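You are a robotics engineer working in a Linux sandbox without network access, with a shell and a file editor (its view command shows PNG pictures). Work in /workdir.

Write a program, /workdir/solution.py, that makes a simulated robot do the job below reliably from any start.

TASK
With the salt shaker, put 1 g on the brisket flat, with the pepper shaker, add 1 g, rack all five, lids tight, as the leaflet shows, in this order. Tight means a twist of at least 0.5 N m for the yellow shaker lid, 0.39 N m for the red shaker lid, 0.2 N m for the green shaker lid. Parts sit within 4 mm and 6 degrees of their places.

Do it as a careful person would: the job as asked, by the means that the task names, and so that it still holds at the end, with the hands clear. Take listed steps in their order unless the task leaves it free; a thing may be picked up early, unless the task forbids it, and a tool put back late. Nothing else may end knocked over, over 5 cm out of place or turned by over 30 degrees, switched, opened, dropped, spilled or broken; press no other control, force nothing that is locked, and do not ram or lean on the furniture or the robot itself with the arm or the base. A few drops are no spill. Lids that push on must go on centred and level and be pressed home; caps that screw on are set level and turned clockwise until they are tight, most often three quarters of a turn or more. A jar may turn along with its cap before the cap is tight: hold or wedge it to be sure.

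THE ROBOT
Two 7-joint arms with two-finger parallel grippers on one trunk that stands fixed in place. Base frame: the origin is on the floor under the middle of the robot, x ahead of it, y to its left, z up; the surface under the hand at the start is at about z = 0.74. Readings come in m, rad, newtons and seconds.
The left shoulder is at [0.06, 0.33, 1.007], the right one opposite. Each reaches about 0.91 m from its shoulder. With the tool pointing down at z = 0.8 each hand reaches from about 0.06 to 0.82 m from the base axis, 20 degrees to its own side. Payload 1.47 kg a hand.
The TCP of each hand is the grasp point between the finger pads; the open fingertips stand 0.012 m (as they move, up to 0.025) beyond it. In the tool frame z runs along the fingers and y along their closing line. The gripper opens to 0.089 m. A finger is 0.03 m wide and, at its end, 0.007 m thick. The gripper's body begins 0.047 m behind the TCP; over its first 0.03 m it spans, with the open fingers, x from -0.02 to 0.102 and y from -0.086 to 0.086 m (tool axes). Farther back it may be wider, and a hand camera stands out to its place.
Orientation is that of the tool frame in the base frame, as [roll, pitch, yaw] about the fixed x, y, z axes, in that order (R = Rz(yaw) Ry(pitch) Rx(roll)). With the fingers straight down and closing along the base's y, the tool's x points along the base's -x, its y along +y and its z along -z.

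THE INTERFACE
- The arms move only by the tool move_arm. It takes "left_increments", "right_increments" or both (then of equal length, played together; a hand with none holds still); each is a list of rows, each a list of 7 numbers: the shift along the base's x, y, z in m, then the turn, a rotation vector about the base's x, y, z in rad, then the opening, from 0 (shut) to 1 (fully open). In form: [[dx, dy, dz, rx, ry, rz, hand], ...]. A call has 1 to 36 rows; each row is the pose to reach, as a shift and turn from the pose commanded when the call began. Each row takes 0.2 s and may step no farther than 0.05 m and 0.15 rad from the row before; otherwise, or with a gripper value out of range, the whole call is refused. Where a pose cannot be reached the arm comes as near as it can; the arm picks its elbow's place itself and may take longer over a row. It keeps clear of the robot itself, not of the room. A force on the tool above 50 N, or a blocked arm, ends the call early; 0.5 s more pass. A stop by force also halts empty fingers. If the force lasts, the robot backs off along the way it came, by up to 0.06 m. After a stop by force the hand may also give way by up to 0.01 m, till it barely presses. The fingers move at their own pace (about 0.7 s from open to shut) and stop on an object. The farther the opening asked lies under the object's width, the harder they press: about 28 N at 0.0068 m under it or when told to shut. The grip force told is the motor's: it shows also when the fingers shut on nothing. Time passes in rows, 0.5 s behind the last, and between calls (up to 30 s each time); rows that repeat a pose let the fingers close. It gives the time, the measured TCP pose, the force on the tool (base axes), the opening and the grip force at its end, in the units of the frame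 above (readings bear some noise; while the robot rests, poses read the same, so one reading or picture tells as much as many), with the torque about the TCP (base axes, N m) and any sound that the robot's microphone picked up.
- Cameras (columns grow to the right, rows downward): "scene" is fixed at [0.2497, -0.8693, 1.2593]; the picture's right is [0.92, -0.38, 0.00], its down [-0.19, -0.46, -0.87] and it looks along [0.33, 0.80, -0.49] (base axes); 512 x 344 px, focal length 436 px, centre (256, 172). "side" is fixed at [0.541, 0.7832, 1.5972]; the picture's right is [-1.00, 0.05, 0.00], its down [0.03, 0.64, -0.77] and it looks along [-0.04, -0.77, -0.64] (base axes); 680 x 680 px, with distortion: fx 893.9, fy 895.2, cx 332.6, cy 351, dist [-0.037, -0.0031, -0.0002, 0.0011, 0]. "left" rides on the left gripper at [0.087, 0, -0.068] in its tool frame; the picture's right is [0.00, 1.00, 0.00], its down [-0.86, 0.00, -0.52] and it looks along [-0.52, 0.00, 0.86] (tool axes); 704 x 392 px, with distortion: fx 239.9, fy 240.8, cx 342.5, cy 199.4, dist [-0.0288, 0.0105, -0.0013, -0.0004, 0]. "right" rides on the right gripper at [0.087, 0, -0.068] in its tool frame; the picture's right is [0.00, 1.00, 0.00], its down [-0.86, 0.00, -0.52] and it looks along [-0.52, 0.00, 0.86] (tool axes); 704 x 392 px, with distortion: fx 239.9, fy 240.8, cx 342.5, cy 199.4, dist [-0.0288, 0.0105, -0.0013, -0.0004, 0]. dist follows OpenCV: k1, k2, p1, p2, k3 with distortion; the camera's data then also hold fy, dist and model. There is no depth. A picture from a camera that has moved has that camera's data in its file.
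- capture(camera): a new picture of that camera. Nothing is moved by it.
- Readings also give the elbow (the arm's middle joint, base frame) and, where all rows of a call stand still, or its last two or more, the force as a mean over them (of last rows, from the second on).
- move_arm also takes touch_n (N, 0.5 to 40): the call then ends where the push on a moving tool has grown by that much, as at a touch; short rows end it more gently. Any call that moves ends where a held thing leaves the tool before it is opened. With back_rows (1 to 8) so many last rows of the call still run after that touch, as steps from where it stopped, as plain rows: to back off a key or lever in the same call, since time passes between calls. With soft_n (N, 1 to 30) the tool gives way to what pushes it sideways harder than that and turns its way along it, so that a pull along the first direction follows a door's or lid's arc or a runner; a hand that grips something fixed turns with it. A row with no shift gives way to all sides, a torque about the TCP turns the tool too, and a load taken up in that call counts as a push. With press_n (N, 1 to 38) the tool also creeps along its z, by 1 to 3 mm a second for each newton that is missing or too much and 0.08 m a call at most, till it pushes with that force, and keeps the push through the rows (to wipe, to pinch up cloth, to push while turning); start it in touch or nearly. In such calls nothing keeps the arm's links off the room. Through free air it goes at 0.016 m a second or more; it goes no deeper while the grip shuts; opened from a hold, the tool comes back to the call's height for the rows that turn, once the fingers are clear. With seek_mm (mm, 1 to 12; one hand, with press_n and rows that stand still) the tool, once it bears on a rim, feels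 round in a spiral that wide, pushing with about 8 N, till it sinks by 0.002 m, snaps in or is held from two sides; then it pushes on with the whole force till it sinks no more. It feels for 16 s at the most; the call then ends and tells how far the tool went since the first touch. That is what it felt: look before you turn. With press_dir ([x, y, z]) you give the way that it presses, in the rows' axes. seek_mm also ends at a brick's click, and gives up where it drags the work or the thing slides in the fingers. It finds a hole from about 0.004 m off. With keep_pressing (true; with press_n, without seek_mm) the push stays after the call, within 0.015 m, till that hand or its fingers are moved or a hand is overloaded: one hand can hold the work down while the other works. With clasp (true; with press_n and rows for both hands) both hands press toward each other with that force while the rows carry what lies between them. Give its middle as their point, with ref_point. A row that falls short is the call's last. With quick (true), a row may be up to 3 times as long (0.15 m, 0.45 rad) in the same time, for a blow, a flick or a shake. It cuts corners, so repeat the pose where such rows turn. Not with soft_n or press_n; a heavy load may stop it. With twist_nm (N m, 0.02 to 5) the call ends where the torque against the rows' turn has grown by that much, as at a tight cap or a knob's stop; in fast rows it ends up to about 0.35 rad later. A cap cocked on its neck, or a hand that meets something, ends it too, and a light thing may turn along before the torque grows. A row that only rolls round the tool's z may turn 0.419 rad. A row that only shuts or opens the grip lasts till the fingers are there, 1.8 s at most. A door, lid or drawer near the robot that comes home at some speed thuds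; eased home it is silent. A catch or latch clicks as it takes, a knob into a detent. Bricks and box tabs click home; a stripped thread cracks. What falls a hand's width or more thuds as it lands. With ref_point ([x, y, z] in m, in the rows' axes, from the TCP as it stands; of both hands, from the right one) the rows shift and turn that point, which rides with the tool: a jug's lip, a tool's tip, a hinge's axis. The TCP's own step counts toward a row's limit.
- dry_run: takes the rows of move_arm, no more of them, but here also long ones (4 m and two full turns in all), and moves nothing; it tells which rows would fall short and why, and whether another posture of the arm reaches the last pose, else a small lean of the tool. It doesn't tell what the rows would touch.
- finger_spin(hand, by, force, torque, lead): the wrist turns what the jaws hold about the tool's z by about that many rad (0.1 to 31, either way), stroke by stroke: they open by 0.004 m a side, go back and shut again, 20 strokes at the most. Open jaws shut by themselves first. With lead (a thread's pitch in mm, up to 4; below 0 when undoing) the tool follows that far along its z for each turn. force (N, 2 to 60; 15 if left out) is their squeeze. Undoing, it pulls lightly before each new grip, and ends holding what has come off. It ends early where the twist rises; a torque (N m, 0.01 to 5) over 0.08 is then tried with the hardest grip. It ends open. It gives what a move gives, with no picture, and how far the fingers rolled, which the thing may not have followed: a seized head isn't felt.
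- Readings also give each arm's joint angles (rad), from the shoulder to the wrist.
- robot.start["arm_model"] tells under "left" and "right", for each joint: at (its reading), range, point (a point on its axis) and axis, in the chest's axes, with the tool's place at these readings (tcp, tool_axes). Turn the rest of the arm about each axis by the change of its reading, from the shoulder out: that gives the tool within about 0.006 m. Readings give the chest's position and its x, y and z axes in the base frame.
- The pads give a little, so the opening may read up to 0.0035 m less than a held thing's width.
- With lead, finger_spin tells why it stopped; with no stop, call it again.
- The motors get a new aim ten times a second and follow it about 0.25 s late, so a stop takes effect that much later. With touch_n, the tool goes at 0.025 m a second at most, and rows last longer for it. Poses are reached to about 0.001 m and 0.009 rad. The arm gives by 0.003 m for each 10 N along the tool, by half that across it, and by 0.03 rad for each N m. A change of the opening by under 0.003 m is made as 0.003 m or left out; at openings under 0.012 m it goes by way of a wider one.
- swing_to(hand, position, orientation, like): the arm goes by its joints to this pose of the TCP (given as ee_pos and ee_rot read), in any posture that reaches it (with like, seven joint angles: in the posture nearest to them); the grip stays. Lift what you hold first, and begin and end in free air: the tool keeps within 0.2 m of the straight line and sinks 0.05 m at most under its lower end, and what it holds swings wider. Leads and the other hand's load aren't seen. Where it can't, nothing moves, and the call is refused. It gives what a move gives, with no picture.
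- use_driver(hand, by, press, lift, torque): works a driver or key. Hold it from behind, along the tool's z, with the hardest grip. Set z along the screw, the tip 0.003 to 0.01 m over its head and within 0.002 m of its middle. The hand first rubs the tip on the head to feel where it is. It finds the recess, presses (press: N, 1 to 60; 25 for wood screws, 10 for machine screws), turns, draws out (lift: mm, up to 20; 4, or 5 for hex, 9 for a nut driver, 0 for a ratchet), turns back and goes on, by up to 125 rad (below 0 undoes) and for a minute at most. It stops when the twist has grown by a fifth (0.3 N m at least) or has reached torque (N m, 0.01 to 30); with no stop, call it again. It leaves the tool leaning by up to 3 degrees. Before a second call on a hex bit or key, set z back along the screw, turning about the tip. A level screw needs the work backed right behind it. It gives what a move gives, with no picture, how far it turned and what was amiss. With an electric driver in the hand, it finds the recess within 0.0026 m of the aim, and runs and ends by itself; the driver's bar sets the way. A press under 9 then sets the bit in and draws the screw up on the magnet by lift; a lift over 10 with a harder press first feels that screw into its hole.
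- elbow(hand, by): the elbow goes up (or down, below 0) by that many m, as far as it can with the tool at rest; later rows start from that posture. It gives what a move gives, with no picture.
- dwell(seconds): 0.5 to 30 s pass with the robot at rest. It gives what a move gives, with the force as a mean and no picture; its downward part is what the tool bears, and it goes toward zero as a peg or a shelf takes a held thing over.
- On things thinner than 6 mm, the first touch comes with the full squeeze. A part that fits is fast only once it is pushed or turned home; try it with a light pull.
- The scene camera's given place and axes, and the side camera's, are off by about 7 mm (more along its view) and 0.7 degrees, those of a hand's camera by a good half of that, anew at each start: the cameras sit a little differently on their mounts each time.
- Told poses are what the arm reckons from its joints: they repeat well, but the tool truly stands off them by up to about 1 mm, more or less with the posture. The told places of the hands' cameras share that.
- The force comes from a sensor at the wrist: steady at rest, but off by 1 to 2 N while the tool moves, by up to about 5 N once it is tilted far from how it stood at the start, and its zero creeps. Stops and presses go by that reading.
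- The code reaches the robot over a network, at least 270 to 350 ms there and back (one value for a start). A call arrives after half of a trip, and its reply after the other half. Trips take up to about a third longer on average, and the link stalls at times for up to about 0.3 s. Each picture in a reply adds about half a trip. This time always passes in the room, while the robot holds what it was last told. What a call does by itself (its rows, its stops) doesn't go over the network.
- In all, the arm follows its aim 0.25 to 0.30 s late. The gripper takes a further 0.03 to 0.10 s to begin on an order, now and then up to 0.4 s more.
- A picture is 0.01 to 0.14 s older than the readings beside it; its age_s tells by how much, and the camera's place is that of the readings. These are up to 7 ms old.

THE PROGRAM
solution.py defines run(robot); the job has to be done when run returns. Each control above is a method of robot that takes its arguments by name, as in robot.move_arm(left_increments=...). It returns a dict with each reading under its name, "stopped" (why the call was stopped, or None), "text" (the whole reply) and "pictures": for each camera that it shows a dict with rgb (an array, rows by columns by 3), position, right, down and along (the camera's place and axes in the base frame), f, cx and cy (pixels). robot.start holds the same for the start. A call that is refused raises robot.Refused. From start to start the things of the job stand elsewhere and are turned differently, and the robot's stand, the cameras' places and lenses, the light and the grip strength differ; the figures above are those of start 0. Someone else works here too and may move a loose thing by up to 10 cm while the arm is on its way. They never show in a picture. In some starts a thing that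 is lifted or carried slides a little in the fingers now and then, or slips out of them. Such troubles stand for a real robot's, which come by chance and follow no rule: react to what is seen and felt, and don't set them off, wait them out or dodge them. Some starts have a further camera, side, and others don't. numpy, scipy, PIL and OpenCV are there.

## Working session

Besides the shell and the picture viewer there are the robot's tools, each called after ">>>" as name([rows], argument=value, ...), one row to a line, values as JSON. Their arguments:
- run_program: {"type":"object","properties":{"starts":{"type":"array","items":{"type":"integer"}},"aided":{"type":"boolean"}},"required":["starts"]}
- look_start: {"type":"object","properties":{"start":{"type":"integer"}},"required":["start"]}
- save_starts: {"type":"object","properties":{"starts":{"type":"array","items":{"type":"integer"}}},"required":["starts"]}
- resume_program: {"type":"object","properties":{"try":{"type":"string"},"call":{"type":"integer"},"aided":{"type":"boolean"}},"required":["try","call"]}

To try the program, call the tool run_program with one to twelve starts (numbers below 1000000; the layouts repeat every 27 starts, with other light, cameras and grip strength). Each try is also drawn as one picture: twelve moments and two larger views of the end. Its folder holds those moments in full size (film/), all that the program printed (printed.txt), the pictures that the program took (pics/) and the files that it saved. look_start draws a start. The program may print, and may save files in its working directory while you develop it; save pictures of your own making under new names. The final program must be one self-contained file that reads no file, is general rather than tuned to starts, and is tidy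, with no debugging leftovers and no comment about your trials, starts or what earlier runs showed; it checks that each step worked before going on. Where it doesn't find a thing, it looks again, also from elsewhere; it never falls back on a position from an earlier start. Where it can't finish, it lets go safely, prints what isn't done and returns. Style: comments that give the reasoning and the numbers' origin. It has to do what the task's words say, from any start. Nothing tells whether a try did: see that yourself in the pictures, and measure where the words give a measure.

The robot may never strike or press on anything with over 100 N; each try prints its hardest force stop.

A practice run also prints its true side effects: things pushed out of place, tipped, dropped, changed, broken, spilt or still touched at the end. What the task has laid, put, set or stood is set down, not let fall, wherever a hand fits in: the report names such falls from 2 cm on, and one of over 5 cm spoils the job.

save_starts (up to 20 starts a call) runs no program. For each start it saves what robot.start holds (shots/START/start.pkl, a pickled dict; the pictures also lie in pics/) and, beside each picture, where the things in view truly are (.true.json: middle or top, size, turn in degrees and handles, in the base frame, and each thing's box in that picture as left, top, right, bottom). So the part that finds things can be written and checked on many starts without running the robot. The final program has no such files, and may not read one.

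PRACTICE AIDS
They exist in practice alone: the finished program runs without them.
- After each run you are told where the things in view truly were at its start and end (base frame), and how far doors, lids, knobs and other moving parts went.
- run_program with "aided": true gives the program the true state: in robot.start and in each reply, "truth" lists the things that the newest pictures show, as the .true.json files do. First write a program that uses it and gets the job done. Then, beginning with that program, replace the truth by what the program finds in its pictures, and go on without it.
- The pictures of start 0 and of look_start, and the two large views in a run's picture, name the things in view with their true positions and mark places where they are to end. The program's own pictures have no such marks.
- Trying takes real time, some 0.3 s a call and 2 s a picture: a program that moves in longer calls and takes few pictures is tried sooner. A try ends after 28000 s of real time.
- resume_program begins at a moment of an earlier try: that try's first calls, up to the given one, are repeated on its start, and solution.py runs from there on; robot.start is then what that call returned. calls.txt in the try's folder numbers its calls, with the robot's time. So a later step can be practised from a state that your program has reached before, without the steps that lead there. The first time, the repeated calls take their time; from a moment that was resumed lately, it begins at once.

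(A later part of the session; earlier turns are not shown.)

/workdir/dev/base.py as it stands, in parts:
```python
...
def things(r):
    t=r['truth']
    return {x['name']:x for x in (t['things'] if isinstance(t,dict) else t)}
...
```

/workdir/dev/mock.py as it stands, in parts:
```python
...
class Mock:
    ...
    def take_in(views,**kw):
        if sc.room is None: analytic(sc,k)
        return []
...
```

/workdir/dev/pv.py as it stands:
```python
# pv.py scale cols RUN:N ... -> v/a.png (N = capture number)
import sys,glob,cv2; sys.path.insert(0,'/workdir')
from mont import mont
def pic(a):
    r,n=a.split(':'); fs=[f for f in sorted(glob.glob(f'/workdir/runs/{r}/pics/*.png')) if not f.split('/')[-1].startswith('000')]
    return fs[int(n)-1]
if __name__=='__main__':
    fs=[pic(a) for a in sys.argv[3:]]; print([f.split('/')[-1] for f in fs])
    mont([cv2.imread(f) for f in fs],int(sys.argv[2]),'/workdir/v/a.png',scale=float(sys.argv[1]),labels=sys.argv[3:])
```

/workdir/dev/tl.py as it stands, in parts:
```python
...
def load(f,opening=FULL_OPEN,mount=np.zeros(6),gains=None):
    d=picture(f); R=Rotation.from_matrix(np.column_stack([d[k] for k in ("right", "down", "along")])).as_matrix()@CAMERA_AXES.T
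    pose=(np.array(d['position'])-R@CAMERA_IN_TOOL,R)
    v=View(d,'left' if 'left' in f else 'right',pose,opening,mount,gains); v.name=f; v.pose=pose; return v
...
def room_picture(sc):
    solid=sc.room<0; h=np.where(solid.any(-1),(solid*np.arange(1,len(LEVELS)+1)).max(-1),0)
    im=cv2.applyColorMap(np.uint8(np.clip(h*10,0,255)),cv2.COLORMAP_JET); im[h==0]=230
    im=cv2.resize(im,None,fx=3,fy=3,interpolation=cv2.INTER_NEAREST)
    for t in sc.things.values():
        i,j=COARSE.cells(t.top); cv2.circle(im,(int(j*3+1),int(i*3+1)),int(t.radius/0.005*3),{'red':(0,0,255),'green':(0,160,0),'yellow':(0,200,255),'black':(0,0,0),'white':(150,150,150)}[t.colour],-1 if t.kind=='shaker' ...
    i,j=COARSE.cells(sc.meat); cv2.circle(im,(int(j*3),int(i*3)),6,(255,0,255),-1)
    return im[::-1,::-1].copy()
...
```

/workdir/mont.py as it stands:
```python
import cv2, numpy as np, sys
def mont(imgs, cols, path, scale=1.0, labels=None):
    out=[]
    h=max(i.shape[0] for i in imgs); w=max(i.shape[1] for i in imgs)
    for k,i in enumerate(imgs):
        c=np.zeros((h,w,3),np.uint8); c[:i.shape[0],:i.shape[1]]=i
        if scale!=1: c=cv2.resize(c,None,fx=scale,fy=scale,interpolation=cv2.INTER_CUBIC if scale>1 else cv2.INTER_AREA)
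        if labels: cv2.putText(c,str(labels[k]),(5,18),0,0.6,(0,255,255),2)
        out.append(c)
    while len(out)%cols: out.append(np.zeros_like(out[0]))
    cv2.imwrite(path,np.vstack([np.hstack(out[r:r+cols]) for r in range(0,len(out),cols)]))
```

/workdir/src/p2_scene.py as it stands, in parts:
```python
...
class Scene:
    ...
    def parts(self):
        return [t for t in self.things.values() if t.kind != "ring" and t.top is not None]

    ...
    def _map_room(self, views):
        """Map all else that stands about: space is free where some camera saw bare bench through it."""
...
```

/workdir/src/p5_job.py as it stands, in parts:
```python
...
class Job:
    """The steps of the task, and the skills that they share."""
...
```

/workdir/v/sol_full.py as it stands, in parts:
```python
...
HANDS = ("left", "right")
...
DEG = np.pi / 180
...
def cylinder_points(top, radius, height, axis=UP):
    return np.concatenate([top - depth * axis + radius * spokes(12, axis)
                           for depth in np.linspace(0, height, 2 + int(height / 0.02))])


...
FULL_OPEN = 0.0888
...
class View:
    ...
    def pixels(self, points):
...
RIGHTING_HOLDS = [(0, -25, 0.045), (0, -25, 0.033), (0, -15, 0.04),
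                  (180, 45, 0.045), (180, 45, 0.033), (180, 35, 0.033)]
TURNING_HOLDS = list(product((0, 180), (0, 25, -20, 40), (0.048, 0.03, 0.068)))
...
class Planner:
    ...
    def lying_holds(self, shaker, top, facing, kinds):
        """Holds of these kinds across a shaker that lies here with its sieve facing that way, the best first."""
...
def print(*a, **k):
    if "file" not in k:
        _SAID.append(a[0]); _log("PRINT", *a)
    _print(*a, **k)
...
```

View /workdir/v/a.png

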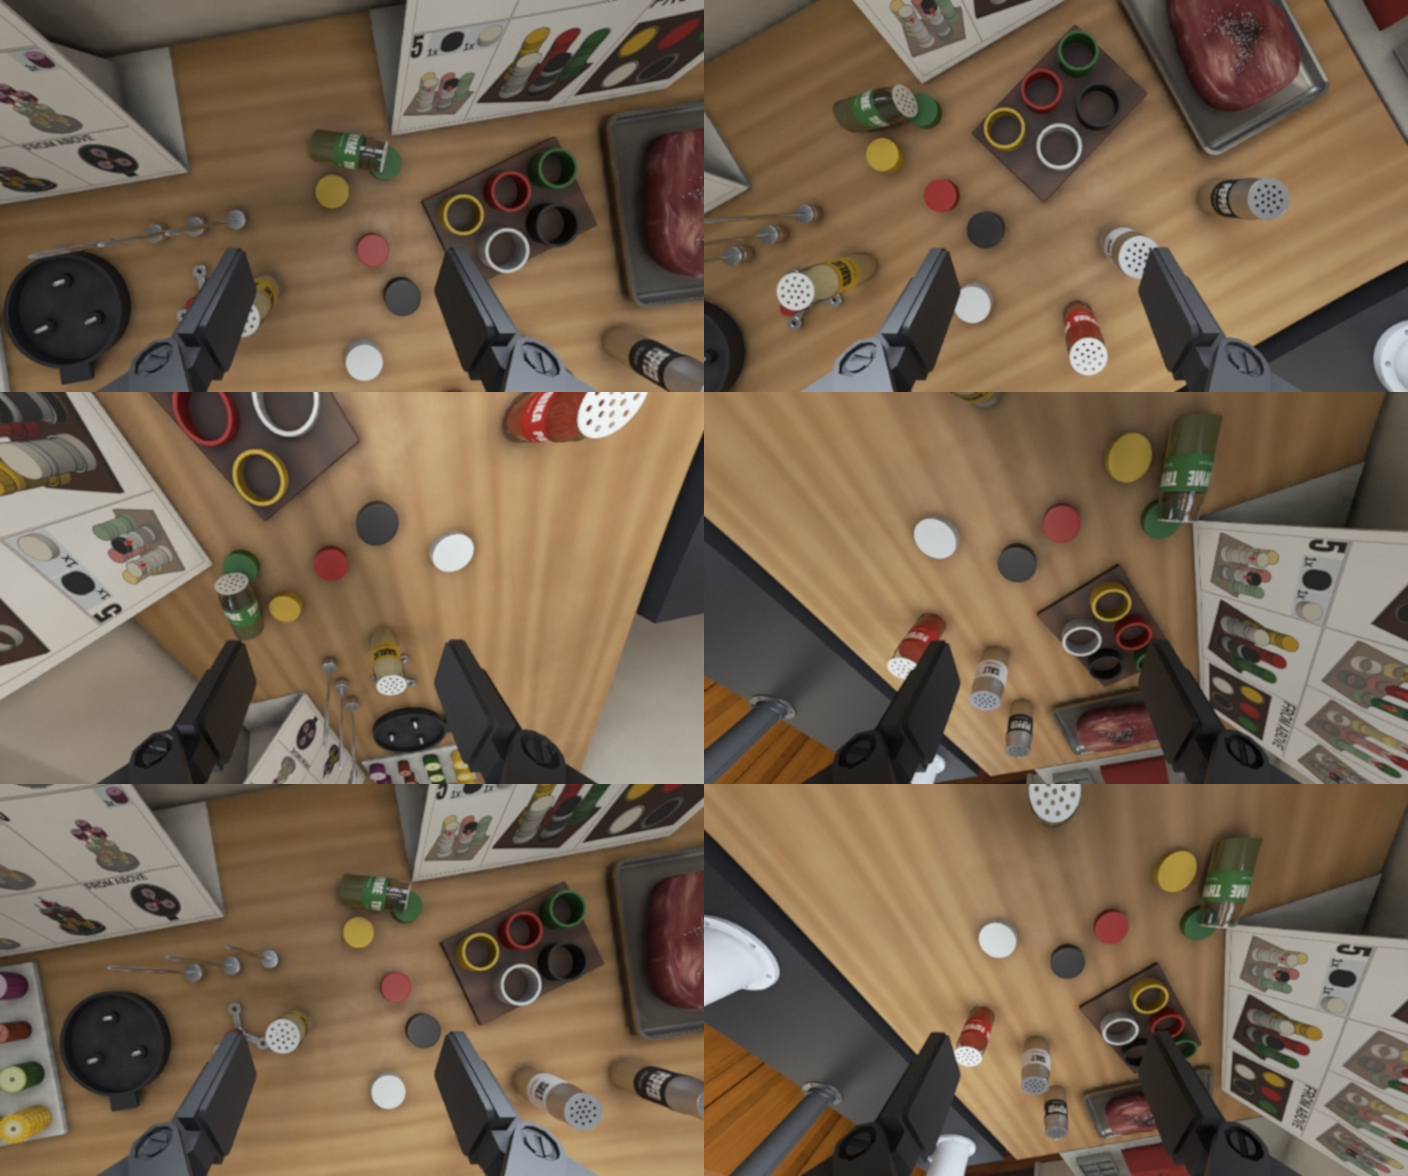

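```bash
cd /workdir && sed -n 1,92p src/p3_arm.py; sed -n 1,60p dev/mock.py; ls dev
```

```text
# ---------------------------------------------------------------- the arms

ROW_STEP, ROW_TWIST = 0.04, 0.14  # a little under the limits of a row


class Chain:
    """An arm's joints, to tell beforehand which poses it reaches with room to spare."""

    def __init__(self, model, chest):
        self.rest = np.array(model["at"])
        self.points, self.axes = np.array(model["point"]) + chest, unit(np.array(model["axis"]))
        self.tcp = np.array(model["tcp"]) + chest
        self.tool = Rotation.from_matrix(np.array(model["tool_axes"]).T).as_matrix()
        self.low, self.high = np.array(model["range"]).T + [[0.2], [-0.2]]
        # The elbow is straight at 0.4 rad; near there the arm may flip over and jam.
        self.low[3] = 0.78

    def _links(self, joints):
        spin, shift = np.tile(np.eye(3), (len(joints), 1, 1)), np.zeros((len(joints), 3))
        points, axes = [], []
        for point, axis, angles in zip(self.points, self.axes, (joints - self.rest).T):
            points.append(spin @ point + shift)
            axes.append(spin @ axis)
            spin = spin @ turn(angles[:, None] * axis)
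            shift = points[-1] - spin @ point
        return np.array(points), np.array(axes), spin @ self.tcp + shift, spin @ self.tool

    def forward(self, joints):
        """TCPs, tool axes and Jacobians for rows of joint angles; a radian weighs as much as 0.3 m."""
        points, axes, tcp, tool = self._links(joints)
        return tcp, tool, np.concatenate([np.cross(axes, tcp - points), 0.3 * axes], -1).transpose(1, 2, 0)

    def wrist_points(self, joints):
        """Points on the housing of the sixth joint, which hangs low behind a hand that lies nearly level."""
        points, axes, _, _ = self._links(joints[None])
        return cylinder_points(points[5, 0] + 0.095 * axes[5, 0], 0.045, 0.19, axes[5, 0])

    def solve(self, poses):
        """Joint angles for each pose, elbow up, and whether they reach it."""
        positions, frames = (np.array(part) for part in zip(*poses))
        outward = unit((positions - 0.25 * frames[:, :, 2] - self.points[0]) * LEVEL)
        joints = np.tile([0.0, 0.2, 0.0, 1.6, 0.0, 1.2, 0.0], (len(poses), 1))
        joints[:, 0] = azimuth_of(outward) * np.sign(self.axes[0, 2])
        forearm = np.sign(self.axes[4] @ (self.points[5] - self.points[3]))
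        joints[:, 4] = 1.6 * forearm * np.cross(outward, frames[:, :, 2])[:, 2]
        joints[:, 5] -= 1.4 * np.arcsin(np.clip(np.sum(frames[:, :, 2] * outward, 1), -1, 1))
        _, now, jacobian = self.forward(joints)
        joints[:, 6] = np.arctan2(np.sum(np.cross(now[:, :, 0], frames[:, :, 0]) * jacobian[:, 3:, 6] / 0.3, 1),
                                  np.sum(now[:, :, 0] * frames[:, :, 0], 1))
        for count in range(30):
            tcp, now, jacobian = self.forward(joints)
            error = np.c_[positions - tcp, 0.15 * np.cross(now, frames, axis=1).sum(-1)]
            # The spare joint's worth goes to keeping the elbow over the line from shoulder to wrist.
            tidy = -0.3 * (count < 20) * joints * (np.arange(7) == 2)
            wanted = error / np.maximum(length(error) / 0.12, 1)[:, None] - np.einsum("nij,nj->ni", jacobian, tidy)
            pull = np.linalg.solve(jacobian @ jacobian.transpose(0, 2, 1) + 3e-4 * np.eye(6), wanted[..., None])
            joints = np.clip(joints + tidy + np.einsum("nij,ni->nj", jacobian, pull[..., 0]), self.low, self.high)
        # With the wrist nearly straight, joints 5 and 7 whirl round and run into their ends.
        return joints, (length(error) < 0.0015) & (joints[:, 5] > 0.3)

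    def follows(self, poses):
        """Are all these neighbouring poses reached, with no joint having to go the long way round?"""
        joints, reached = self.solve(poses)
        return reached.all() and np.all(np.abs(np.diff(joints, axis=0)) < 1.5)


class Arm:
    """One arm: its moves, its readings and what it holds."""

    def __init__(self, robot, hand):
        self.robot, self.hand, self.reply = robot, hand, robot.start
        self.chain = Chain(robot.start["arm_model"][hand], np.array(robot.start["chest position"]))
        self.shoulder = self.chain.points[0]
        side = np.sign(self.shoulder[1])
        self.rest_pose = self.shoulder * LEVEL + (0.30, 0.22 * side, 1.06), tool_axes(0.5 * side, 0.0)
        self.resting = False
        self.aim, self.opening = self.pose, FULL_OPEN
        self.load = self.grasp = self.lean = None  # the thing held, its top in the tool frame, the tool's lean to it
        self.way_out = []
        self.gains = self.zero = None

    def reading(self, name):
        return np.array(self.reply[f"{self.hand}_{name}"], float)

    @property
    def pose(self):
        return self.reading("ee_pos"), Rotation.from_euler("xyz", self.reading("ee_rot")).as_matrix()

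    @property
    def width(self):
        return float(self.reading("gripper_width"))

exec(open('/workdir/dev/tl.py').read())
import warnings; warnings.simplefilter('ignore')
class Refused(Exception): pass
class Mock:
    Refused=Refused
    def __init__(s,k):
        s.start=pickle.load(open(f'shots/{k}/start.pkl','rb')); st=s.start
        s.chain={h:Chain(st['arm_model'][h],np.array(st['chest position'])) for h in HANDS}
        s.pose={h:(np.array(st[h+'_ee_pos']),Rotation.from_euler('xyz',st[h+'_ee_rot']).as_matrix()) for h in HANDS}
        s.cmd=dict(s.pose); s.q={h:np.array(st[h+'_joint angles']) for h in HANDS}; s.w={h:FULL_OPEN for h in HANDS}
        s.t=0; s.calls=0; s.pics=0; s.job=None; s.notes=[]
    def reply(s,stopped=None,text=''):
        s.calls+=1; s.t+=0.9
        r={'stopped':stopped,'text':text,'time':s.t}
        for h in HANDS:
            r.update({h+'_ee_pos':s.pose[h][0],h+'_ee_rot':Rotation.from_matrix(s.pose[h][1]).as_euler('xyz'),h+'_ft_force':np.zeros(3),h+'_moment':np.zeros(3),h+'_gripper_width':s.w[h],h+'_joint angles':s.q[h]})
        return r
    def poses(s,h,rows): return [(s.cmd[h][0]+np.array(r[:3]),turn(r[3:6])@s.cmd[h][1]) for r in rows]
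    def dry_run(s,**kw):
        h='left' if 'left_increments' in kw else 'right'; rows=kw[h+'_increments']
        if len(rows)>36: raise Refused('dry rows %d'%len(rows))
        ps=[s.cmd[h]]+s.poses(h,rows)
        tot=sum(length(rotvec_of(a[1]@b[1].T)) for a,b in zip(ps,ps[1:]))
        if tot>4*np.pi: raise Refused('dry turns')
        return {'text':'ok'}
    def move_arm(s,touch_n=None,quick=False,**kw):
        h='left' if 'left_increments' in kw else 'right'; rows=kw[h+'_increments']; assert 1<=len(rows)<=36
        ps=s.poses(h,rows); prev=s.cmd[h]; m=3 if quick else 1
        for p,r in zip(ps,rows):
            assert 0<=r[6]<=1
            if length(p[0]-prev[0])>0.05*m+1e-9 or length(rotvec_of(p[1]@prev[1].T))>0.15*m: raise Refused(f'row {length(p[0]-prev[0])} {length(rotvec_of(p[1]@prev[1].T))}')
            s.t+=max(0.2,length(p[0]-prev[0])/0.025 if touch_n else 0); prev=p
        q,ok=s.chain[h].solve(ps)
        if not ok.all(): s.notes.append(f'unreached {sys._getframe(3).f_code.co_name}/{sys._getframe(2).f_code.co_name} {ps[np.argmin(ok)][0]}')
        s.q[h]=q[-1]; s.pose[h]=s.cmd[h]=ps[-1]; stopped=None; text=''
        arm=s.job.arms[HANDS.index(h)]; sc=s.job.scene
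        w=rows[-1][6]*FULL_OPEN
        near=[t for t in sc.parts() if t.gap(ps[-1][0])<0.0 or t.lying is None and length((t.top-ps[-1][0])*LEVEL)<0.03 and abs(t.top[2]-ps[-1][0][2])<0.06]
        near=[arm.load] if arm.load else near
        s.w[h]=max([w]+[2*t.radius-0.001 for t in near])
        if touch_n and arm.load:
            t=arm.load; top=posed(arm.grasp,ps[-1]); seat=sc.seat_of(t)
            z=seat[2]+(0.004 if t.kind=='lid' else 0) if length((top-seat)*LEVEL)<0.004 else BENCH+t.height
            if top[2]<z: s.pose[h]=s.cmd[h]=shifted(ps[-1],(z-top[2])*UP); stopped='touch'
        if sys._getframe(3).f_code.co_name=='press_lid': text='heard: snap'
        return s.reply(stopped,text)
    def swing_to(s,hand,position,orientation,like):
        p=(np.array(position),Rotation.from_euler('xyz',orientation).as_matrix()); q,ok=s.chain[hand].solve([p])
        if not ok[0]: s.notes.append(f'swing unreached {p[0]}')
        s.t+=1+np.abs(q[0]-s.q[hand]).max(); s.q[hand]=q[0]; s.pose[hand]=s.cmd[hand]=p
        return s.reply()
    def dwell(s,seconds): s.t+=seconds-0.5; return s.reply()
def analytic(sc,k):
    T=truth(k); TP=true_parts(k)
    for key,t in sc.things.items(): t.top=at_height(TP[key],sc.height_of(t))
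    sc.caddy=TP['caddy']; sc.meat=at_height(TP['meat'],MEAT_TOP)
    crown=T.get('skewer crown'); dx,dy=(crown['centre'][0]-0.615,crown['centre'][1]-0.28) if crown else (0,T['skewer pan']['centre'][1]-0.48) if 'skewer pan' in T else (0,0.15)
    P=COARSE.at(BENCH); X,Y=P[...,0],P[...,1]; H=np.zeros(X.shape)
    L=(X>0.795+dx)&(X<1.0+dx)&((np.abs(Y+0.25-dy)<0.215)|(Y>0.255+dy)); H[L]=np.minimum(0.35,0.03+1.8*(X-0.795-dx))[L]
    for j in range(3): H[np.hypot(X-0.715-dx,Y-0.206-dy-0.062*j)<0.02]=0.16
allmock.sh
base.py
e1.py
e2.py
e3.py
e4.py
e5.py
e6.py
e7.py
ed.py
g1.py
k1.py
lg.sh
lib5.py
m_dose.py
m_dose2.py
m_dose3.py
m_dose4.py
m_dose5.py
m_dose6.py
m_dose7.py
m_drop.py
m_keys.py
m_lay.py
m_spill.py
m_topple.py
mock.py
mounts.pkl
pv.py
stat.py
t_271.py
t_289.py
t_289b.py
t_9.py
t_bl.py
t_br.py
t_cal.py
t_chk.py
t_cnt.py
t_cnt2.py
t_cnt3.py
t_d.py
t_fs.py
t_h.py
t_ik.py
t_land.py
t_ld.py
t_ld2.py
t_ld3.py
t_ly.py
t_ly2.py
t_m1.py
t_mc.py
t_meat.py
t_meat2.py
t_meat3.py
t_meat4.py
t_ms.py
t_ov.py
t_p.py
t_rt.py
t_sc.py
t_sh.py
t_sh2.py
t_sh3.py
t_sp.py
t_st.py
t_sv.py
t_sv2.py
t_ta.py
t_ta2.py
t_tip.py
t_tone.py
t_tone2.py
t_vis.py
t_w.py
tb.py
tl.py
vis0.py
wrap.py
```

```bash
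cd /workdir && cat > dev/t_300.py <<'E'
exec(open('/workdir/dev/tl.py').read())
import warnings; warnings.simplefilter('ignore')
run='036_start300'
fs=[f for f in sorted(glob.glob(f'runs/{run}/pics/*.png')) if not f.split('/')[-1].startswith('000')]
class R:
    start=pickle.load(open('shots/3/start.pkl','rb'))
    class Refused(Exception): pass
job=Job(R); sc=job.scene
def views_of(fs):
    g={h:None for h in HANDS}; out=[]
    for f in fs:
        h='left' if 'left' in f else 'right'
        v=load(f,FULL_OPEN,sc.mounts[h],g[h]); g[h]=v.gains; out.append(v)
    return out
print(sc.take_in(views_of(fs[:12])))
print({t.name:t.top.round(3) for t in sc.parts()})
sc.things['shaker','green'].top=sc.things['shaker','green'].top+(0,0,0.05)
V=views_of(fs[-24:])
t0=time.time(); print(sc.take_in(V,fallen=True),time.time()-t0)
print({t.name:(t.top.round(3),t.lying) for t in sc.parts()})
j=sc.things['shaker','green']
if j.lying is not None:
    print('centre',j.top-j.height/2*j.axis,'az',j.lying/DEG)
    sc._map_room(V)
    cv2.imwrite('v/b.png',room_picture(sc))
    P=job.planner
    print('righting',[(h.arm.hand,round(h.azimuth/DEG),round(h.lean/DEG),round(h.cost,2)) for h in P.lying_holds(j,j.top,j.lying,RIGHTING_HOLDS)])
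    print('turning',[(h.arm.hand,round(h.azimuth/DEG),round(h.lean/DEG),round(h.cost,2)) for h in P.lying_holds(j,j.top,j.lying,TURNING_HOLDS)])
    for t in sc.parts():
        if t.kind=='lid' and t.colour in('green','yellow'): t.held=True
    print('righting',[(h.arm.hand,round(h.azimuth/DEG),round(h.lean/DEG),round(h.cost,2)) for h in P.lying_holds(j,j.top,j.lying,RIGHTING_HOLDS)])
    print('turning',[(h.arm.hand,round(h.azimuth/DEG),round(h.lean/DEG),round(h.cost,2)) for h in P.lying_holds(j,j.top,j.lying,TURNING_HOLDS)])
    ims=[]
    for v in V[:5]+V[12:17]:
        im=np.uint8(np.clip(v.rgb,0,255))[...,::-1].copy()
        for p in v.pixels(cylinder_points(j.top,j.radius,j.height,j.axis)): cv2.circle(im,tuple(np.int32(p)),1,(255,0,255),-1)
        c=np.int32(v.pixels(j.top-0.05*j.axis)); im=np.pad(im,((100,100),(100,100),(0,0)))[c[1]+20:c[1]+180,c[0]+20:c[0]+180]
        if im.shape[:2]==(160,160): ims.append(im)
    mont(ims,5,'v/a.png',scale=2)
E
OMP_NUM_THREADS=1 python3 dev/t_300.py
```

```text
[]
{'thyme shaker': array([0.814, 0.25 , 0.84 ]), 'paprika shaker': array([0.379, 0.081, 0.84 ]), 'garlic shaker': array([0.606, 0.331, 0.84 ]), 'pepper shaker': array([ 0.428, -0.185,  0.835]), 'salt shaker': array([0.448, 0.012, 0.835]), 'green lid': array([0.76 , 0.133, 0.757]), 'red lid': array([0.637, 0.166, 0.757]), 'yellow lid': array([0.731, 0.21 , 0.757]), 'black lid': array([0.561, 0.135, 0.757]), 'white lid': array([0.476, 0.206, 0.757])}
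['green lid'] 20.90381646156311
{'thyme shaker': (array([0.784, 0.14 , 0.763]), np.float64(4.590215932745087)), 'paprika shaker': (array([0.379, 0.082, 0.84 ]), None), 'garlic shaker': (array([0.606, 0.331, 0.84 ]), None), 'pepper shaker': (array([ 0.429, -0.184,  0.835]), None), 'salt shaker': (array([ 0.447, -0.023,  0.835]), None), 'green lid': (array([0.76 , 0.133, 0.757]), None), 'red lid': (array([0.636, 0.166, 0.757]), None), 'yellow lid': (array([0.731, 0.21 , 0.757]), None), 'black lid': (array([0.561, 0.135, 0.757]), None), 'white lid': (array([0.476, 0.206, 0.757]), None)}
centre [0.79  0.19  0.763] az 263.0
righting []
turning []
righting []
turning []
```

View /workdir/v/a.png

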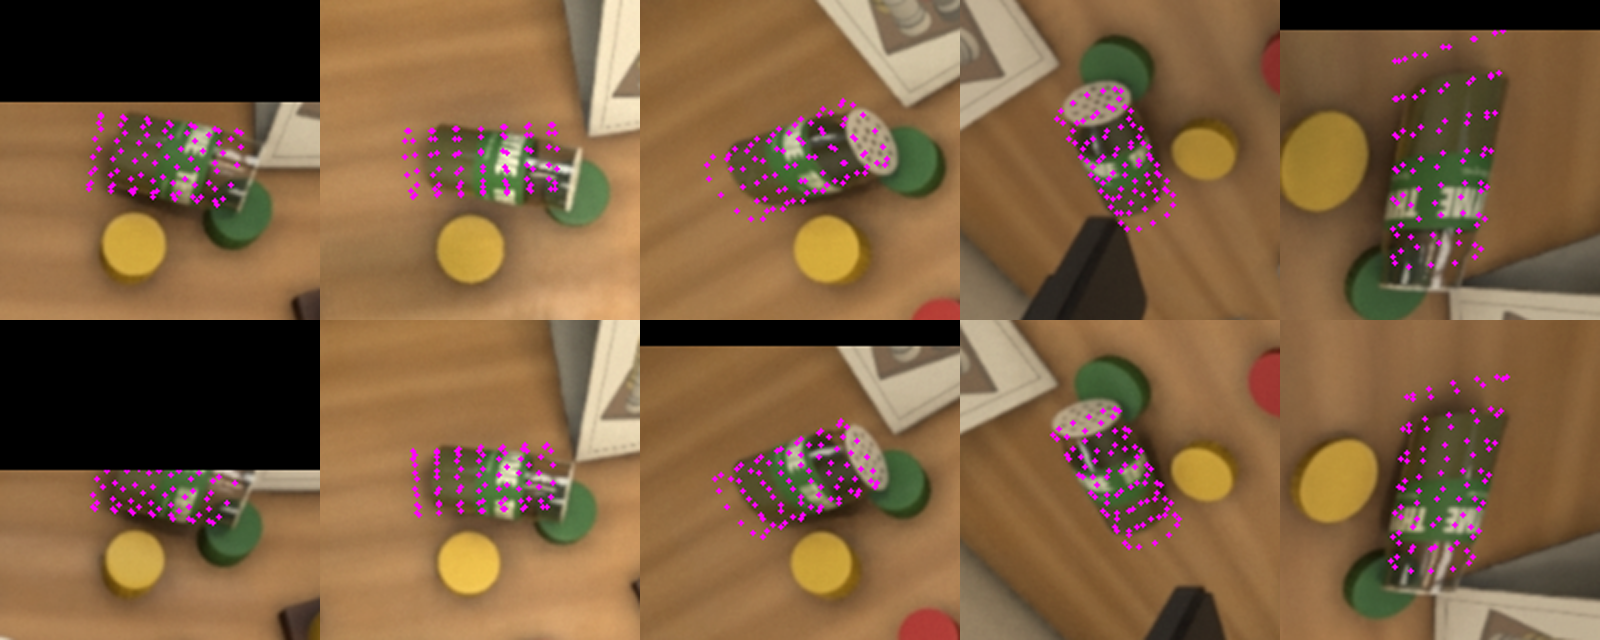

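View /workdir/v/b.png

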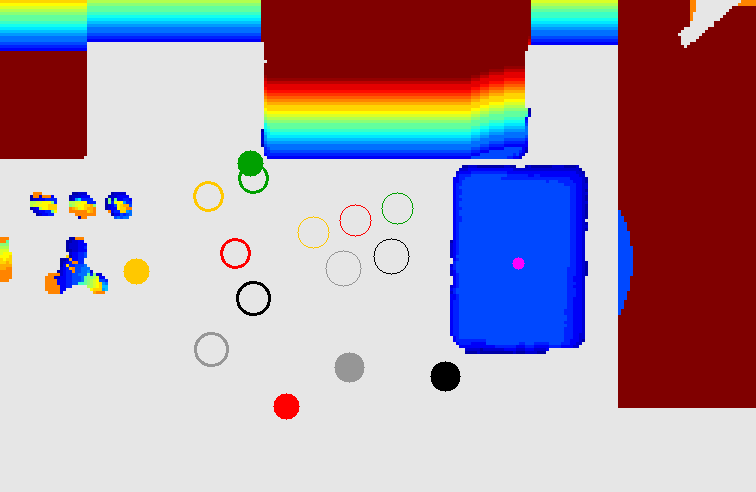

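```bash
cd /workdir && cat dev/t_mc.py; sed -n 60,110p dev/mock.py; sed -n 1,45p src/p0_head.py; sed -n 119,260p src/p0_head.py
```

```text
import sys
A=sys.argv[1:]; sys.argv=['x']
exec(open('/workdir/dev/mock.py').read().split("if __name__")[0])
import collections
C=collections.Counter()
for k in map(int,A):
    job,m=mock_run(k,run=False); sc=job.scene; analytic(sc,k); pl=job.planner; rng=np.random.default_rng(k); out=[]
    for c in COLOURS:
        t=sc.things['shaker',c]; home=t.top.copy()
        for rep in range(2):
            for _ in range(200):
                az=rng.uniform(-np.pi,np.pi); mid=at_height(home,BENCH+t.radius)+rng.uniform(0.05,0.09)*heading(az)+rng.normal(0,0.02,3)*LEVEL
                az+=rng.normal(0,0.4); top=mid+t.height/2*heading(az)
                if sc.clearance(cylinder_points(top,t.radius,t.height,heading(az)),(t,))>0.0 and mid[0]>0.33: break
            else: continue
            t.top,t.lying=top,az; t0=time.time()
            H=lambda: pl.lying_holds(t,t.top,t.lying,RIGHTING_HOLDS)
            if H(): r='direct'
            elif pl.turning(t): r='turn'
            else:
                moved=[]; job.shift=lambda o,s: moved.append(o)
                job.make_room(t,lambda: H() or pl.turning(t))
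                r='room' if moved else 'NONE' if not pl.lying_holds(t,t.top,t.lying,TURNING_HOLDS) else 'NOPLACE'
            C[r]+=1
            if r[0]=='N': out.append(f"{r}:{c[:2]}{mid[:2].round(2)}az{az/DEG:.0f}gap{sc.clearance(cylinder_points(top,t.radius,t.height,heading(az)),(t,))*1e3:.0f}cad{sc.beside_caddy(cylinder_points(top,t.radius,t.height,heading(az))).min()*1e3:.0f} cpu{time.time()-t0:.0f}")
            t.top,t.lying=home,None
    print(k,*out,flush=True)
print(C)
    for j in range(3): H[np.hypot(X-0.715-dx,Y-0.206-dy-0.062*j)<0.02]=0.16
    H[np.hypot(X-0.615-dx,Y-0.28-dy)<0.055]=0.04
    H[(Y<-0.72+dy)&(X>0.3)]=0.07
    pan=T.get('small sheet pan'); c=pan['centre'] if pan else sc.meat; a=np.radians(pan['yaw'] if pan else -90)
    u=(P-np.array(c))@heading(a); v=(P-np.array(c))@heading(a+np.pi/2); H[(np.abs(u)<0.145)&(np.abs(v)<0.105)]=0.041
    solid=(LEVELS-BENCH<H[...,None])
    room=ndimage.distance_transform_edt(~solid,sampling=(COARSE.step,COARSE.step,LEVEL_STEP)); sc.room=np.float32(np.where(solid,-0.004,room+0.002))
def mock_run(k,verbose=False,run=True):
    m=Mock(k); job=m.job=Job(m); sc=job.scene; out=[]; way=[None,0]
    def view(self,mount,reply=None): m.pics+=1; m.t+=0.5; return None
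    Arm.view=view
    def take_in(views,**kw):
        if sc.room is None: analytic(sc,k)
        return []
    sc.take_in=take_in; sc.watch=lambda v: sc.exposed(); job.see_load=lambda a,v: True; globals()['tone_of']=lambda v,meat: 0.05*job.given['white']-0.09*job.given['black']
    class V:
        def clear_above(s,*a): return None
    def wrench(self,point,count=1):
        if way[0] is None: return 9*UP,np.zeros(3)
        way[1]+=0.05; return 10*UP-5*way[0],way[1]*UP
    Arm.wrench=wrench
    tighten=job.tighten
    def t2(hold,w,goal):
        way[:]=[w,0]; r=tighten(hold,w,goal); way[0]=None; return r
    job.tighten=t2
    globals()['meat_sighting']=lambda v,mask: None
    def view(self,mount,reply=None): m.pics+=1; m.t+=0.5; return V()
    Arm.view=view
    cpu={}
    for n in ('transfer','placing','side_hold','screwing'):
        def wrapf(f,n):
            def g(*a):
                t0=time.time(); r=f(*a); cpu[n]=cpu.get(n,0)+time.time()-t0
                h=r[0] if isinstance(r,tuple) else r
                nm=(a[0].name if isinstance(a[0],Thing) else a[0].load.name)
                if r is None: out.append(f'NONE-{n}({nm})') if f'NONE-{n}({nm})' not in out else 0
                elif isinstance(h,Hold) and (verbose or h.cost>2.5): out.append(f"{n[:5]}:{nm[:3]}{nm.split()[1][0]}/{h.arm.hand[0]}{h.lean/DEG:.0f}/c{h.cost:.1f}"+(f'/sp{(r[1][0]-r[1][1])/DEG:.0f}' if n=='screwing' else ''))
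                return r
            return g
        setattr(job.planner,n,wrapf(getattr(job.planner,n),n))
    if not run: return job,m
    t0=time.time(); job.attempt=lambda a,p: a()
    import io,contextlib
    with contextlib.redirect_stdout(io.StringIO()) as f: job.run()
    if 'Stopped' in f.getvalue(): out.append('<<<'+f.getvalue().split('.')[0])
    print(k,f't{m.t:.0f} cpu{time.time()-t0:.0f}',' '.join(out),m.notes[:2],flush=True)
    return job
if __name__=='__main__':
    for k in map(int,sys.argv[1:]): mock_run(k,len(sys.argv)==2)
"""Season the brisket with salt and pepper, then rack and cap the five shakers.

The leaflet's order is kept: three jars into the rings of their colours, their
lids screwed on, two tins into their rings, their lids pressed on.  Everything
is found with the hand cameras.  Lengths are in m and in the base frame unless
said otherwise; a pose is a pair (TCP position, matrix of the tool's axes).
"""
from dataclasses import dataclass, replace
from functools import lru_cache, partial
from itertools import combinations, product

import cv2
import numpy as np
from scipy import ndimage
from scipy.optimize import least_squares, linear_sum_assignment
from scipy.signal import fftconvolve
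from scipy.spatial.transform import Rotation

HANDS = ("left", "right")
UP = np.array([0.0, 0.0, 1.0])
LEVEL = np.array([1.0, 1.0, 0.0])
DEG = np.pi / 180
BENCH = 0.74

# Things go by their colour.  The sizes below are measured on the things themselves.
JARS = ("green", "red", "yellow")
TINS = ("black", "white")
COLOURS = JARS + TINS
SPICE = {"green": "thyme", "red": "paprika", "yellow": "garlic", "black": "pepper", "white": "salt"}
MEAT_TOP = BENCH + 0.04
CADDY_FLOOR = BENCH + 0.012
CADDY_HALF = np.array([0.112, 0.075])
RING_TOP = BENCH + 0.034
RING_WALL = 0.004
RING_PLACES = {"yellow": (-0.074, 0.036), "red": (0.0, 0.036), "green": (0.074, 0.036),
               "white": (-0.040, -0.036), "black": (0.040, -0.036)}
# Height, radius of the body, radius of the top face: (for a jar, for a tin).
SIZES = {"shaker": ((0.100, 0.023, 0.0214), (0.095, 0.026, 0.0242)),
         "lid": ((0.017, 0.024, 0.0238), (0.017, 0.027, 0.0268)),
         "ring": ((0.022, 0.028, 0.028), (0.022, 0.031, 0.031))}
# How far a lid that is home stands above its shaker's sieve.
LID_CROWN = 0.0035


@dataclass(eq=False)


def posed(points, pose):
    """Points of the tool frame in the base frame."""
    return pose[0] + points @ pose[1].T


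def spokes(count, axis=UP):
    """Unit vectors evenly spread round an axis."""
    first = unit(np.cross([0.0, 1.0, 0.0] if abs(axis[1]) < 0.9 else UP, axis))
    angles = np.arange(count)[:, None] * 2 * np.pi / count
    return np.cos(angles) * first + np.sin(angles) * np.cross(axis, first)


def cylinder_points(top, radius, height, axis=UP):
    return np.concatenate([top - depth * axis + radius * spokes(12, axis)
                           for depth in np.linspace(0, height, 2 + int(height / 0.02))])


def box_points(low, high, step):
    """Points on the faces of a box."""
    axes = [np.linspace(a, b, int(np.ceil((b - a) / step)) + 1) for a, b in zip(low, high)]
    grid = np.stack(np.meshgrid(*axes, indexing="ij"), -1).reshape(-1, 3)
    return grid[(np.isclose(grid, low) | np.isclose(grid, high)).any(1)]


def ring_top(caddy, colour):
    """Middle of a ring's mouth for a caddy at (x, y, yaw)."""
    along, across = RING_PLACES[colour]
    return at_height(caddy, RING_TOP) + along * heading(caddy[2]) + across * heading(caddy[2] + np.pi / 2)


# ---------------------------------------------------------------- the hand's shape

FULL_OPEN = 0.0888
PAD_HALF = 0.015
# Palm, body, camera and the bracket opposite, as (low corner, high corner) in the tool frame.
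BODY_BOXES = [((-0.020, -0.055, -0.077), (0.065, 0.055, -0.047)),
              ((-0.038, -0.055, -0.150), (0.038, 0.055, -0.070)),
              ((0.065, -0.030, -0.090), (0.105, 0.030, -0.047)),
              ((-0.062, -0.025, -0.120), (-0.030, 0.025, -0.080))]


def fingertip(width):
    """How far the tips stand beyond the TCP: they swing on 55 mm links (12 mm open, 25 mm shut)."""
    return np.sqrt(0.055 ** 2 - (width / 2 - 0.009) ** 2) - 0.030


def finger_boxes(width):
    """Boxes round the finger on the +y side, from its tip up to its links."""
    tip, face = fingertip(width), width / 2
    return [((-PAD_HALF, face, tip - 0.020), (PAD_HALF, face + 0.008, tip)),
            ((-PAD_HALF, face, tip - 0.036), (PAD_HALF, face + 0.013, tip - 0.020)),
            ((-PAD_HALF, face, tip - 0.048), (PAD_HALF, face + 0.024, tip - 0.036)),
            ((-PAD_HALF, face, tip - 0.060), (PAD_HALF, face + 0.034, tip - 0.048)),
            ((-PAD_HALF, 0.030, -0.100), (PAD_HALF, face + 0.042, tip - 0.060))]


@lru_cache(maxsize=None)
def hand_points(width):
    """Points all over the hand and the wrist, in the tool frame."""
    fingers = [box_points(low, high, 0.012) * (1, side, 1)
               for (low, high), side in product(finger_boxes(width), (1, -1))]
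    body = [box_points(low, high, 0.018) for low, high in BODY_BOXES]
    return np.concatenate(fingers + body + [cylinder_points(-0.15 * UP, 0.05, 0.15)])


def tool_axes(azimuth, lean):
    """The tool pointing down and leaned towards an azimuth, with its camera on that side."""
    c, s, lc, ls = np.cos(azimuth), np.sin(azimuth), np.cos(lean), np.sin(lean)
    return np.array([[lc * c, s, ls * c], [lc * s, -c, ls * s], [ls, 0.0, -lc]])


def up_in_tool(lean):
    return np.array([np.sin(lean), 0.0, -np.cos(lean)])


def shifted(pose, shift):
    return pose[0] + shift, pose[1]


def spun(pose, point, rotvec):
    """A pose turned about a point."""
    return point + turn(rotvec) @ (pose[0] - point), turn(rotvec) @ pose[1]


def between(start, end, step, twist):
    """Poses on the straight way from `start` (left out) to `end`, at most a step and a twist apart."""
    shift, rotvec = end[0] - start[0], rotvec_of(end[1] @ start[1].T)
    shares = np.linspace(0, 1, int(max(length(shift) / step, length(rotvec) / twist)) + 2)[1:, None]
    return list(zip(start[0] + shares * shift, turn(shares * rotvec) @ start[1]))


def along(path, step, twist):
    return [pose for start, end in zip(path, path[1:]) for pose in between(start, end, step, twist)]
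```

```bash
cd /workdir && sed -n 108,230p src/p3_arm.py; cat dev/wrap.py; cat build.sh
```

```text
    def _check_load(self):
        if self.load:
            self.load.top = posed(self.grasp, self.pose)
            if abs(self.width - 2 * self.load.radius) > 0.010:
                raise Trouble(f"the {self.forget_load().name} slipped out of the fingers")

    def forget_load(self):
        thing, self.load = self.load, None
        thing.held = False
        if not thing.placed:
            thing.top = at_height(thing.top, BENCH + thing.height)
        return thing

    def play(self, rows, **options):
        """Run rows of (pose, opening).  Tells whether a touch ended them; any other stop is Trouble."""
        while rows:
            # A call takes 36 rows, and its turns have to stay under half a turn.
            turns = np.array([length(rotvec_of(pose[1] @ self.aim[1].T)) for pose, _ in rows[:36]])
            count = np.argmax(np.append(turns, np.pi) > 2.9)
            batch, rows = rows[:count], rows[count:]
            self.reply = self.robot.move_arm(**self._increments(batch), **options)
            self.aim, self.opening = batch[-1]
            short = "out of reach" in self.reply["text"]
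            if short or self.reply["stopped"]:
                self.aim = self.pose
            self._check_load()
            if short or self.reply["stopped"] and "touch_n" not in options:
                raise Trouble(f"the {self.hand} arm stopped: {self.reply['stopped'] or 'out of reach'}")
            if self.reply["stopped"]:
                return True
        return False

    def move(self, path, opening=None, step=ROW_STEP, twist=ROW_TWIST, pressing=False, **options):
        """Go through poses in straight lines, resting a row after each leg so that no corner is cut.

        In free air the way is reckoned from the measured pose, which makes up for the servos'
        offset.  While pressing it is reckoned from the last aim, which keeps the push.
        """
        if not pressing:
            self.aim = self.pose
        poses = []
        for start, end in zip([self.aim] + path, path):
            leg = between(start, end, step, twist)
            poses += leg + [end] * (len(leg) > 1 or end is path[-1])
        return self.play([(pose, self.opening if opening is None else opening) for pose in poses], **options)

    def can_follow(self, path):
        """Ask the robot whether it would get along these poses from the posture it is in."""
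        self.aim = self.pose
        rows = [(pose, self.opening) for pose in along([self.aim] + path, 0.2, 0.7)]
        return "would fall short" not in self.robot.dry_run(**self._increments(rows))["text"]

    def grip(self, opening):
        self.play([(self.aim, opening)])

    def swing(self, pose):
        joints, _ = self.chain.solve([pose])
        self.reply = self.robot.swing_to(hand=self.hand, position=pose[0].tolist(), like=joints[0].tolist(),
                                         orientation=Rotation.from_matrix(pose[1]).as_euler("xyz").tolist())
        self.aim = self.pose
        if self.reply["stopped"]:
            raise Trouble(f"the {self.hand} arm stopped: {self.reply['stopped']}")

    def _felt(self, count):
        """Force and moment in the tool's axes, as a mean of so many readings at rest."""
        felt = []
        for k in range(count):
            if k:
                self.reply = self.robot.dwell(seconds=0.5)
            felt.append(np.array([self.reading("ft_force"), self.reading("moment")]) @ self.pose[1])
        return np.mean(felt, axis=0)

    def tare(self, count=1):
        self.zero = self._felt(count)

    def wrench(self, point, count=1):
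        """The force on the tool and its moment about a point, as grown since the tare."""
        force, moment = (self._felt(count) - self.zero) @ self.pose[1].T
        return force, moment + np.cross(self.pose[0] - point, force)




# ================================================================ development wrapper
import time as _time, traceback as _tb
_LOG = open("log.txt", "w")
_N = [0, 0.0]
_SAID = []
_print = print
def print(*a, **k):
    if "file" not in k:
        _SAID.append(a[0]); _log("PRINT", *a)
    _print(*a, **k)
_LAST, _PICS = [{}], [0]
def _log(*a):
    print(*a, file=_LOG, flush=True)
def _r(v, n=1, k=1e3):
    return str(np.round(np.asarray(v, float) * k, n).tolist()).replace(" ", "")
def _truth_tops(reply):
    out = {}
    for t in reply.get("truth") or []:
        n = t["name"]
        for c in COLOURS:
            key = ("shaker", c) if n == SPICE[c] + " shaker" else ("lid", c) if n == c + " shaker lid" else None
            if key:
                h = SIZES[key[0]][c in TINS][0]
                out[key] = (np.array(t["centre"]) + [0, 0, h / 2], t.get("tilt", 0), t.get("yaw"))
        if n == "spice caddy":
            for c in COLOURS:
                out["ring", c] = (ring_top(np.array([*t["centre"][:2], t["yaw"] * DEG]), c), 0, t["yaw"])
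    return out
class _Proxy:
    def __init__(self, robot):
        self._robot, self.start, self.Refused = robot, robot.start, robot.Refused
    def __getattr__(self, name):
        f = getattr(self._robot, name)
        def call(**kw):
            _N[0] += 1
            if _N[1] > 2200 or max([_SAID.count(m) for m in _SAID], default=0) > 3:
                raise KeyboardInterrupt
            hand = kw.get("hand") or kw.get("camera") or ("left" if "left_increments" in kw else "right" if "right_increments" in kw else _N[2] if len(_N) > 2 else "right")
            _N[2:] = [hand]
            try:
                r = f(**kw)
            except self.Refused as e:
                _log(f"  {_N[0]} {name} {hand} REFUSED {e}")
                raise
            if name == "dry_run":
                if "would fall short" in r["text"]:
                    _log(f"  {_N[0]} dry_run {hand}", r["text"][:300].replace("\n", " | "))
                return r
            if name == "capture":
                _LAST[:] = [r]
                _PICS[0] += 1
                _log(f"  {_N[0]} capture {hand} #{_PICS[0]}")
                return r
            _N[1] = r["time"]
            extra = [l for l in r["text"].split("\n") if not l.startswith(("left_", "right_", "chest", "time", "truth", "stopped")) and "joints allow" not in l]
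            opt = {k: v for k, v in kw.items() if k in ("touch_n", "quick", "twist_nm", "press_n", "soft_n", "seek_mm")}
            rows = len(kw.get(hand + "_increments", []))
            _log(f"  {_N[0]} {name[:4]} {hand[0]} n{rows} t{r['time']:.1f} p{_r(r[hand + '_ee_pos'])} F{_r(r[hand + '_ft_force'], 1, 1)} M{_r(r[hand + '_moment'], 2, 1)} w{r[hand + '_gripper_width'] * 1e3:.1f}",
                 opt or "", (r["stopped"] or "")[:200], [e[:160] for e in extra] if name != "capture" and extra else "",
                 "q" + _r(r[hand + "_joint angles"], 2, 1) if name == "swing_to" else "")
            return r
        return call
def _trace(cls, name):
    raw = cls.__dict__[name]
    f = raw.__func__ if isinstance(raw, staticmethod) else raw
    def show(a):
        return (a.name if isinstance(a, Thing) else a.hand if isinstance(a, Arm) else a if isinstance(a, str) else f"{a:.3f}" if isinstance(a, (float, np.floating)) else
                f"Hold({a.arm.hand} lean {a.lean / DEG:.0f} az {a.azimuth / DEG:.0f} ret {a.retreat} cost {a.cost:.2f})" if isinstance(a, Hold) else
                "(" + ",".join(map(show, a)) + ")" if isinstance(a, tuple) else "None" if a is None else str(a) if isinstance(a, bool) else "_")
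    def g(*a, **k):
        t0 = _time.process_time()
        if cls is Job:
            _log(f"> {name}", *[show(x) for x in a if not isinstance(x, Job)], f"t{_N[1]:.0f}")
        try:
            r = f(*a, **k)
        except Trouble as e:
            if not hasattr(e, "logged"):
                e.logged = _log(f"! {name}: {e}")
            raise
        if r is not None or cls is not Job:
            _log(f"< {name}", show(r), f"cpu {_time.process_time() - t0:.1f}")
        return r
    setattr(cls, name, staticmethod(g) if isinstance(raw, staticmethod) else g)
for _n in _TRACED:
    _trace(Job, _n)
for _n in ("transfer", "placing", "side_hold", "screwing", "turning"):
    _trace(Planner, _n)
import json as _json
_STATE = open("state.txt", "w")
def _state(job, arm):
    sc = job.scene
    L = lambda v: None if v is None else np.asarray(v).tolist()
    print(_json.dumps({"n": _PICS[0] + 1, "hand": arm.hand, "pose": [L(arm.pose[0]), L(arm.pose[1])], "width": arm.width, "gains": L(arm.gains),
                       "load": arm.load and [arm.load.kind, arm.load.colour], "grasp": L(arm.grasp), "lean": arm.lean,
                       "things": [[t.kind, t.colour, L(t.top), t.placed, t.held, t.lying] for t in sc.things.values()],
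                       "mounts": {h: L(v) for h, v in sc.mounts.items()}, "caddy": L(sc.caddy), "meat": L(sc.meat)}), file=_STATE, flush=True)
_view, _JOB = Arm.view, []
def _view2(self, mount, reply=None):
    if reply is None:
        _state(_JOB[0], self)
    v = _view(self, mount, reply)
    if reply is None:
        print(_json.dumps({"truth": _PICS[0], "T": [[*k, v[0].tolist(), v[1]] for k, v in _truth_tops(_LAST[0]).items()]}), file=_STATE, flush=True)
    return v
Arm.view = _view2
_look = Job.look
def _look2(self, arm):
    t0 = _time.process_time()
    g0 = arm.grasp if arm.load else None
    seen, moved = _look(self, arm)
    T = _truth_tops(_LAST[0])
    def one(t):
        k = (t.kind, t.colour)
        return f"{t.colour[:2]}.{t.kind[0]}" + (_r(t.top - T[k][0], 0).replace(".0", "") + (f"tilt{T[k][1]}" if T[k][1] else "") if k in T else "")
    _log("  look", "MOVED" if moved else "", " ".join(one(t) for t in seen), ("| load " + one(arm.load) + " dgrasp" + _r(arm.grasp - g0)) if arm.load else "", f"cpu {_time.process_time() - t0:.1f}")
    return seen, moved
Job.look = _look2
_see_load = Job.see_load
def _see_load2(arm, view):
    g0 = arm.grasp
    r = _see_load(arm, view)
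    if arm.load.kind == "shaker" and arm.lean > 0.93:
        T = _truth_tops(_LAST[0]).get(("shaker", arm.load.colour))
        _log("  see_load", r, "off", _r(arm.grasp - grasp_of(arm.load, arm.lean, SIDE_DEPTH)), "err", T and (_r(arm.load.top - T[0]), T[1]))
    return r
Job.see_load = staticmethod(_see_load2)
_meat_sighting = meat_sighting
def meat_sighting(view, mask):
    r = _meat_sighting(view, mask)
    if _JOB[0].scene.meat is not None:
        _log("  meat_sighting", None if r is None else _r(r - _JOB[0].scene.meat, 0))
    return r
_take_in = Scene.take_in
def _take_in2(self, views, **k):
    t0 = _time.process_time()
    m = _take_in(self, views, **k)
    _log("  take_in missing", m, f"cpu {_time.process_time() - t0:.1f}", {t.name: _r(t.top, 0) for t in self.parts()}, "lying", {t.name: round(t.lying / DEG) for t in self.parts() if t.lying is not None}, "caddy", self.caddy, "meat", self.meat, "mounts", {h: _r(v) for h, v in self.mounts.items()})
    return m
Scene.take_in = _take_in2
def run(robot):
    job = Job(_Proxy(robot))
    _JOB.append(job)
    try:
        _main(job)
    except KeyboardInterrupt:
        print("ABORTED")
    except Exception:
        _log(_tb.format_exc())
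        print("CRASH", _tb.format_exc()[-150:])
    _log("END t", _N[1])
#!/bin/bash
# usage: build.sh final | full | noseason | survey | FILE
cd /workdir
cat src/p*.py > solution.py
[ "$1" = final ] && exit
echo '_TRACED = [n for n in "survey reach_for take set_down take_for_seat line_up insert leave_seated season tip_tin look_at_meat meat_stays rack press_lid screw_lid run_down tighten check_rack clear_hands stand_up lay_round take_lying make_room shift".split() if n in Job.__dict__]' >> solution.py
cat dev/wrap.py >> solution.py
case $1 in
full) echo 'def _main(job): job.run()' >> solution.py;;
noseason) printf 'def _main(job):\n    job.season = lambda colour: None\n    job.run()\n' >> solution.py;;
survey) printf 'def _main(job):\n    job.survey([arm.view(job.scene.mounts[arm.hand], job.robot.start) for arm in job.arms])\n' >> solution.py;;
*) cat $1 >> solution.py;;
esac
python3 -m py_compile solution.py
```

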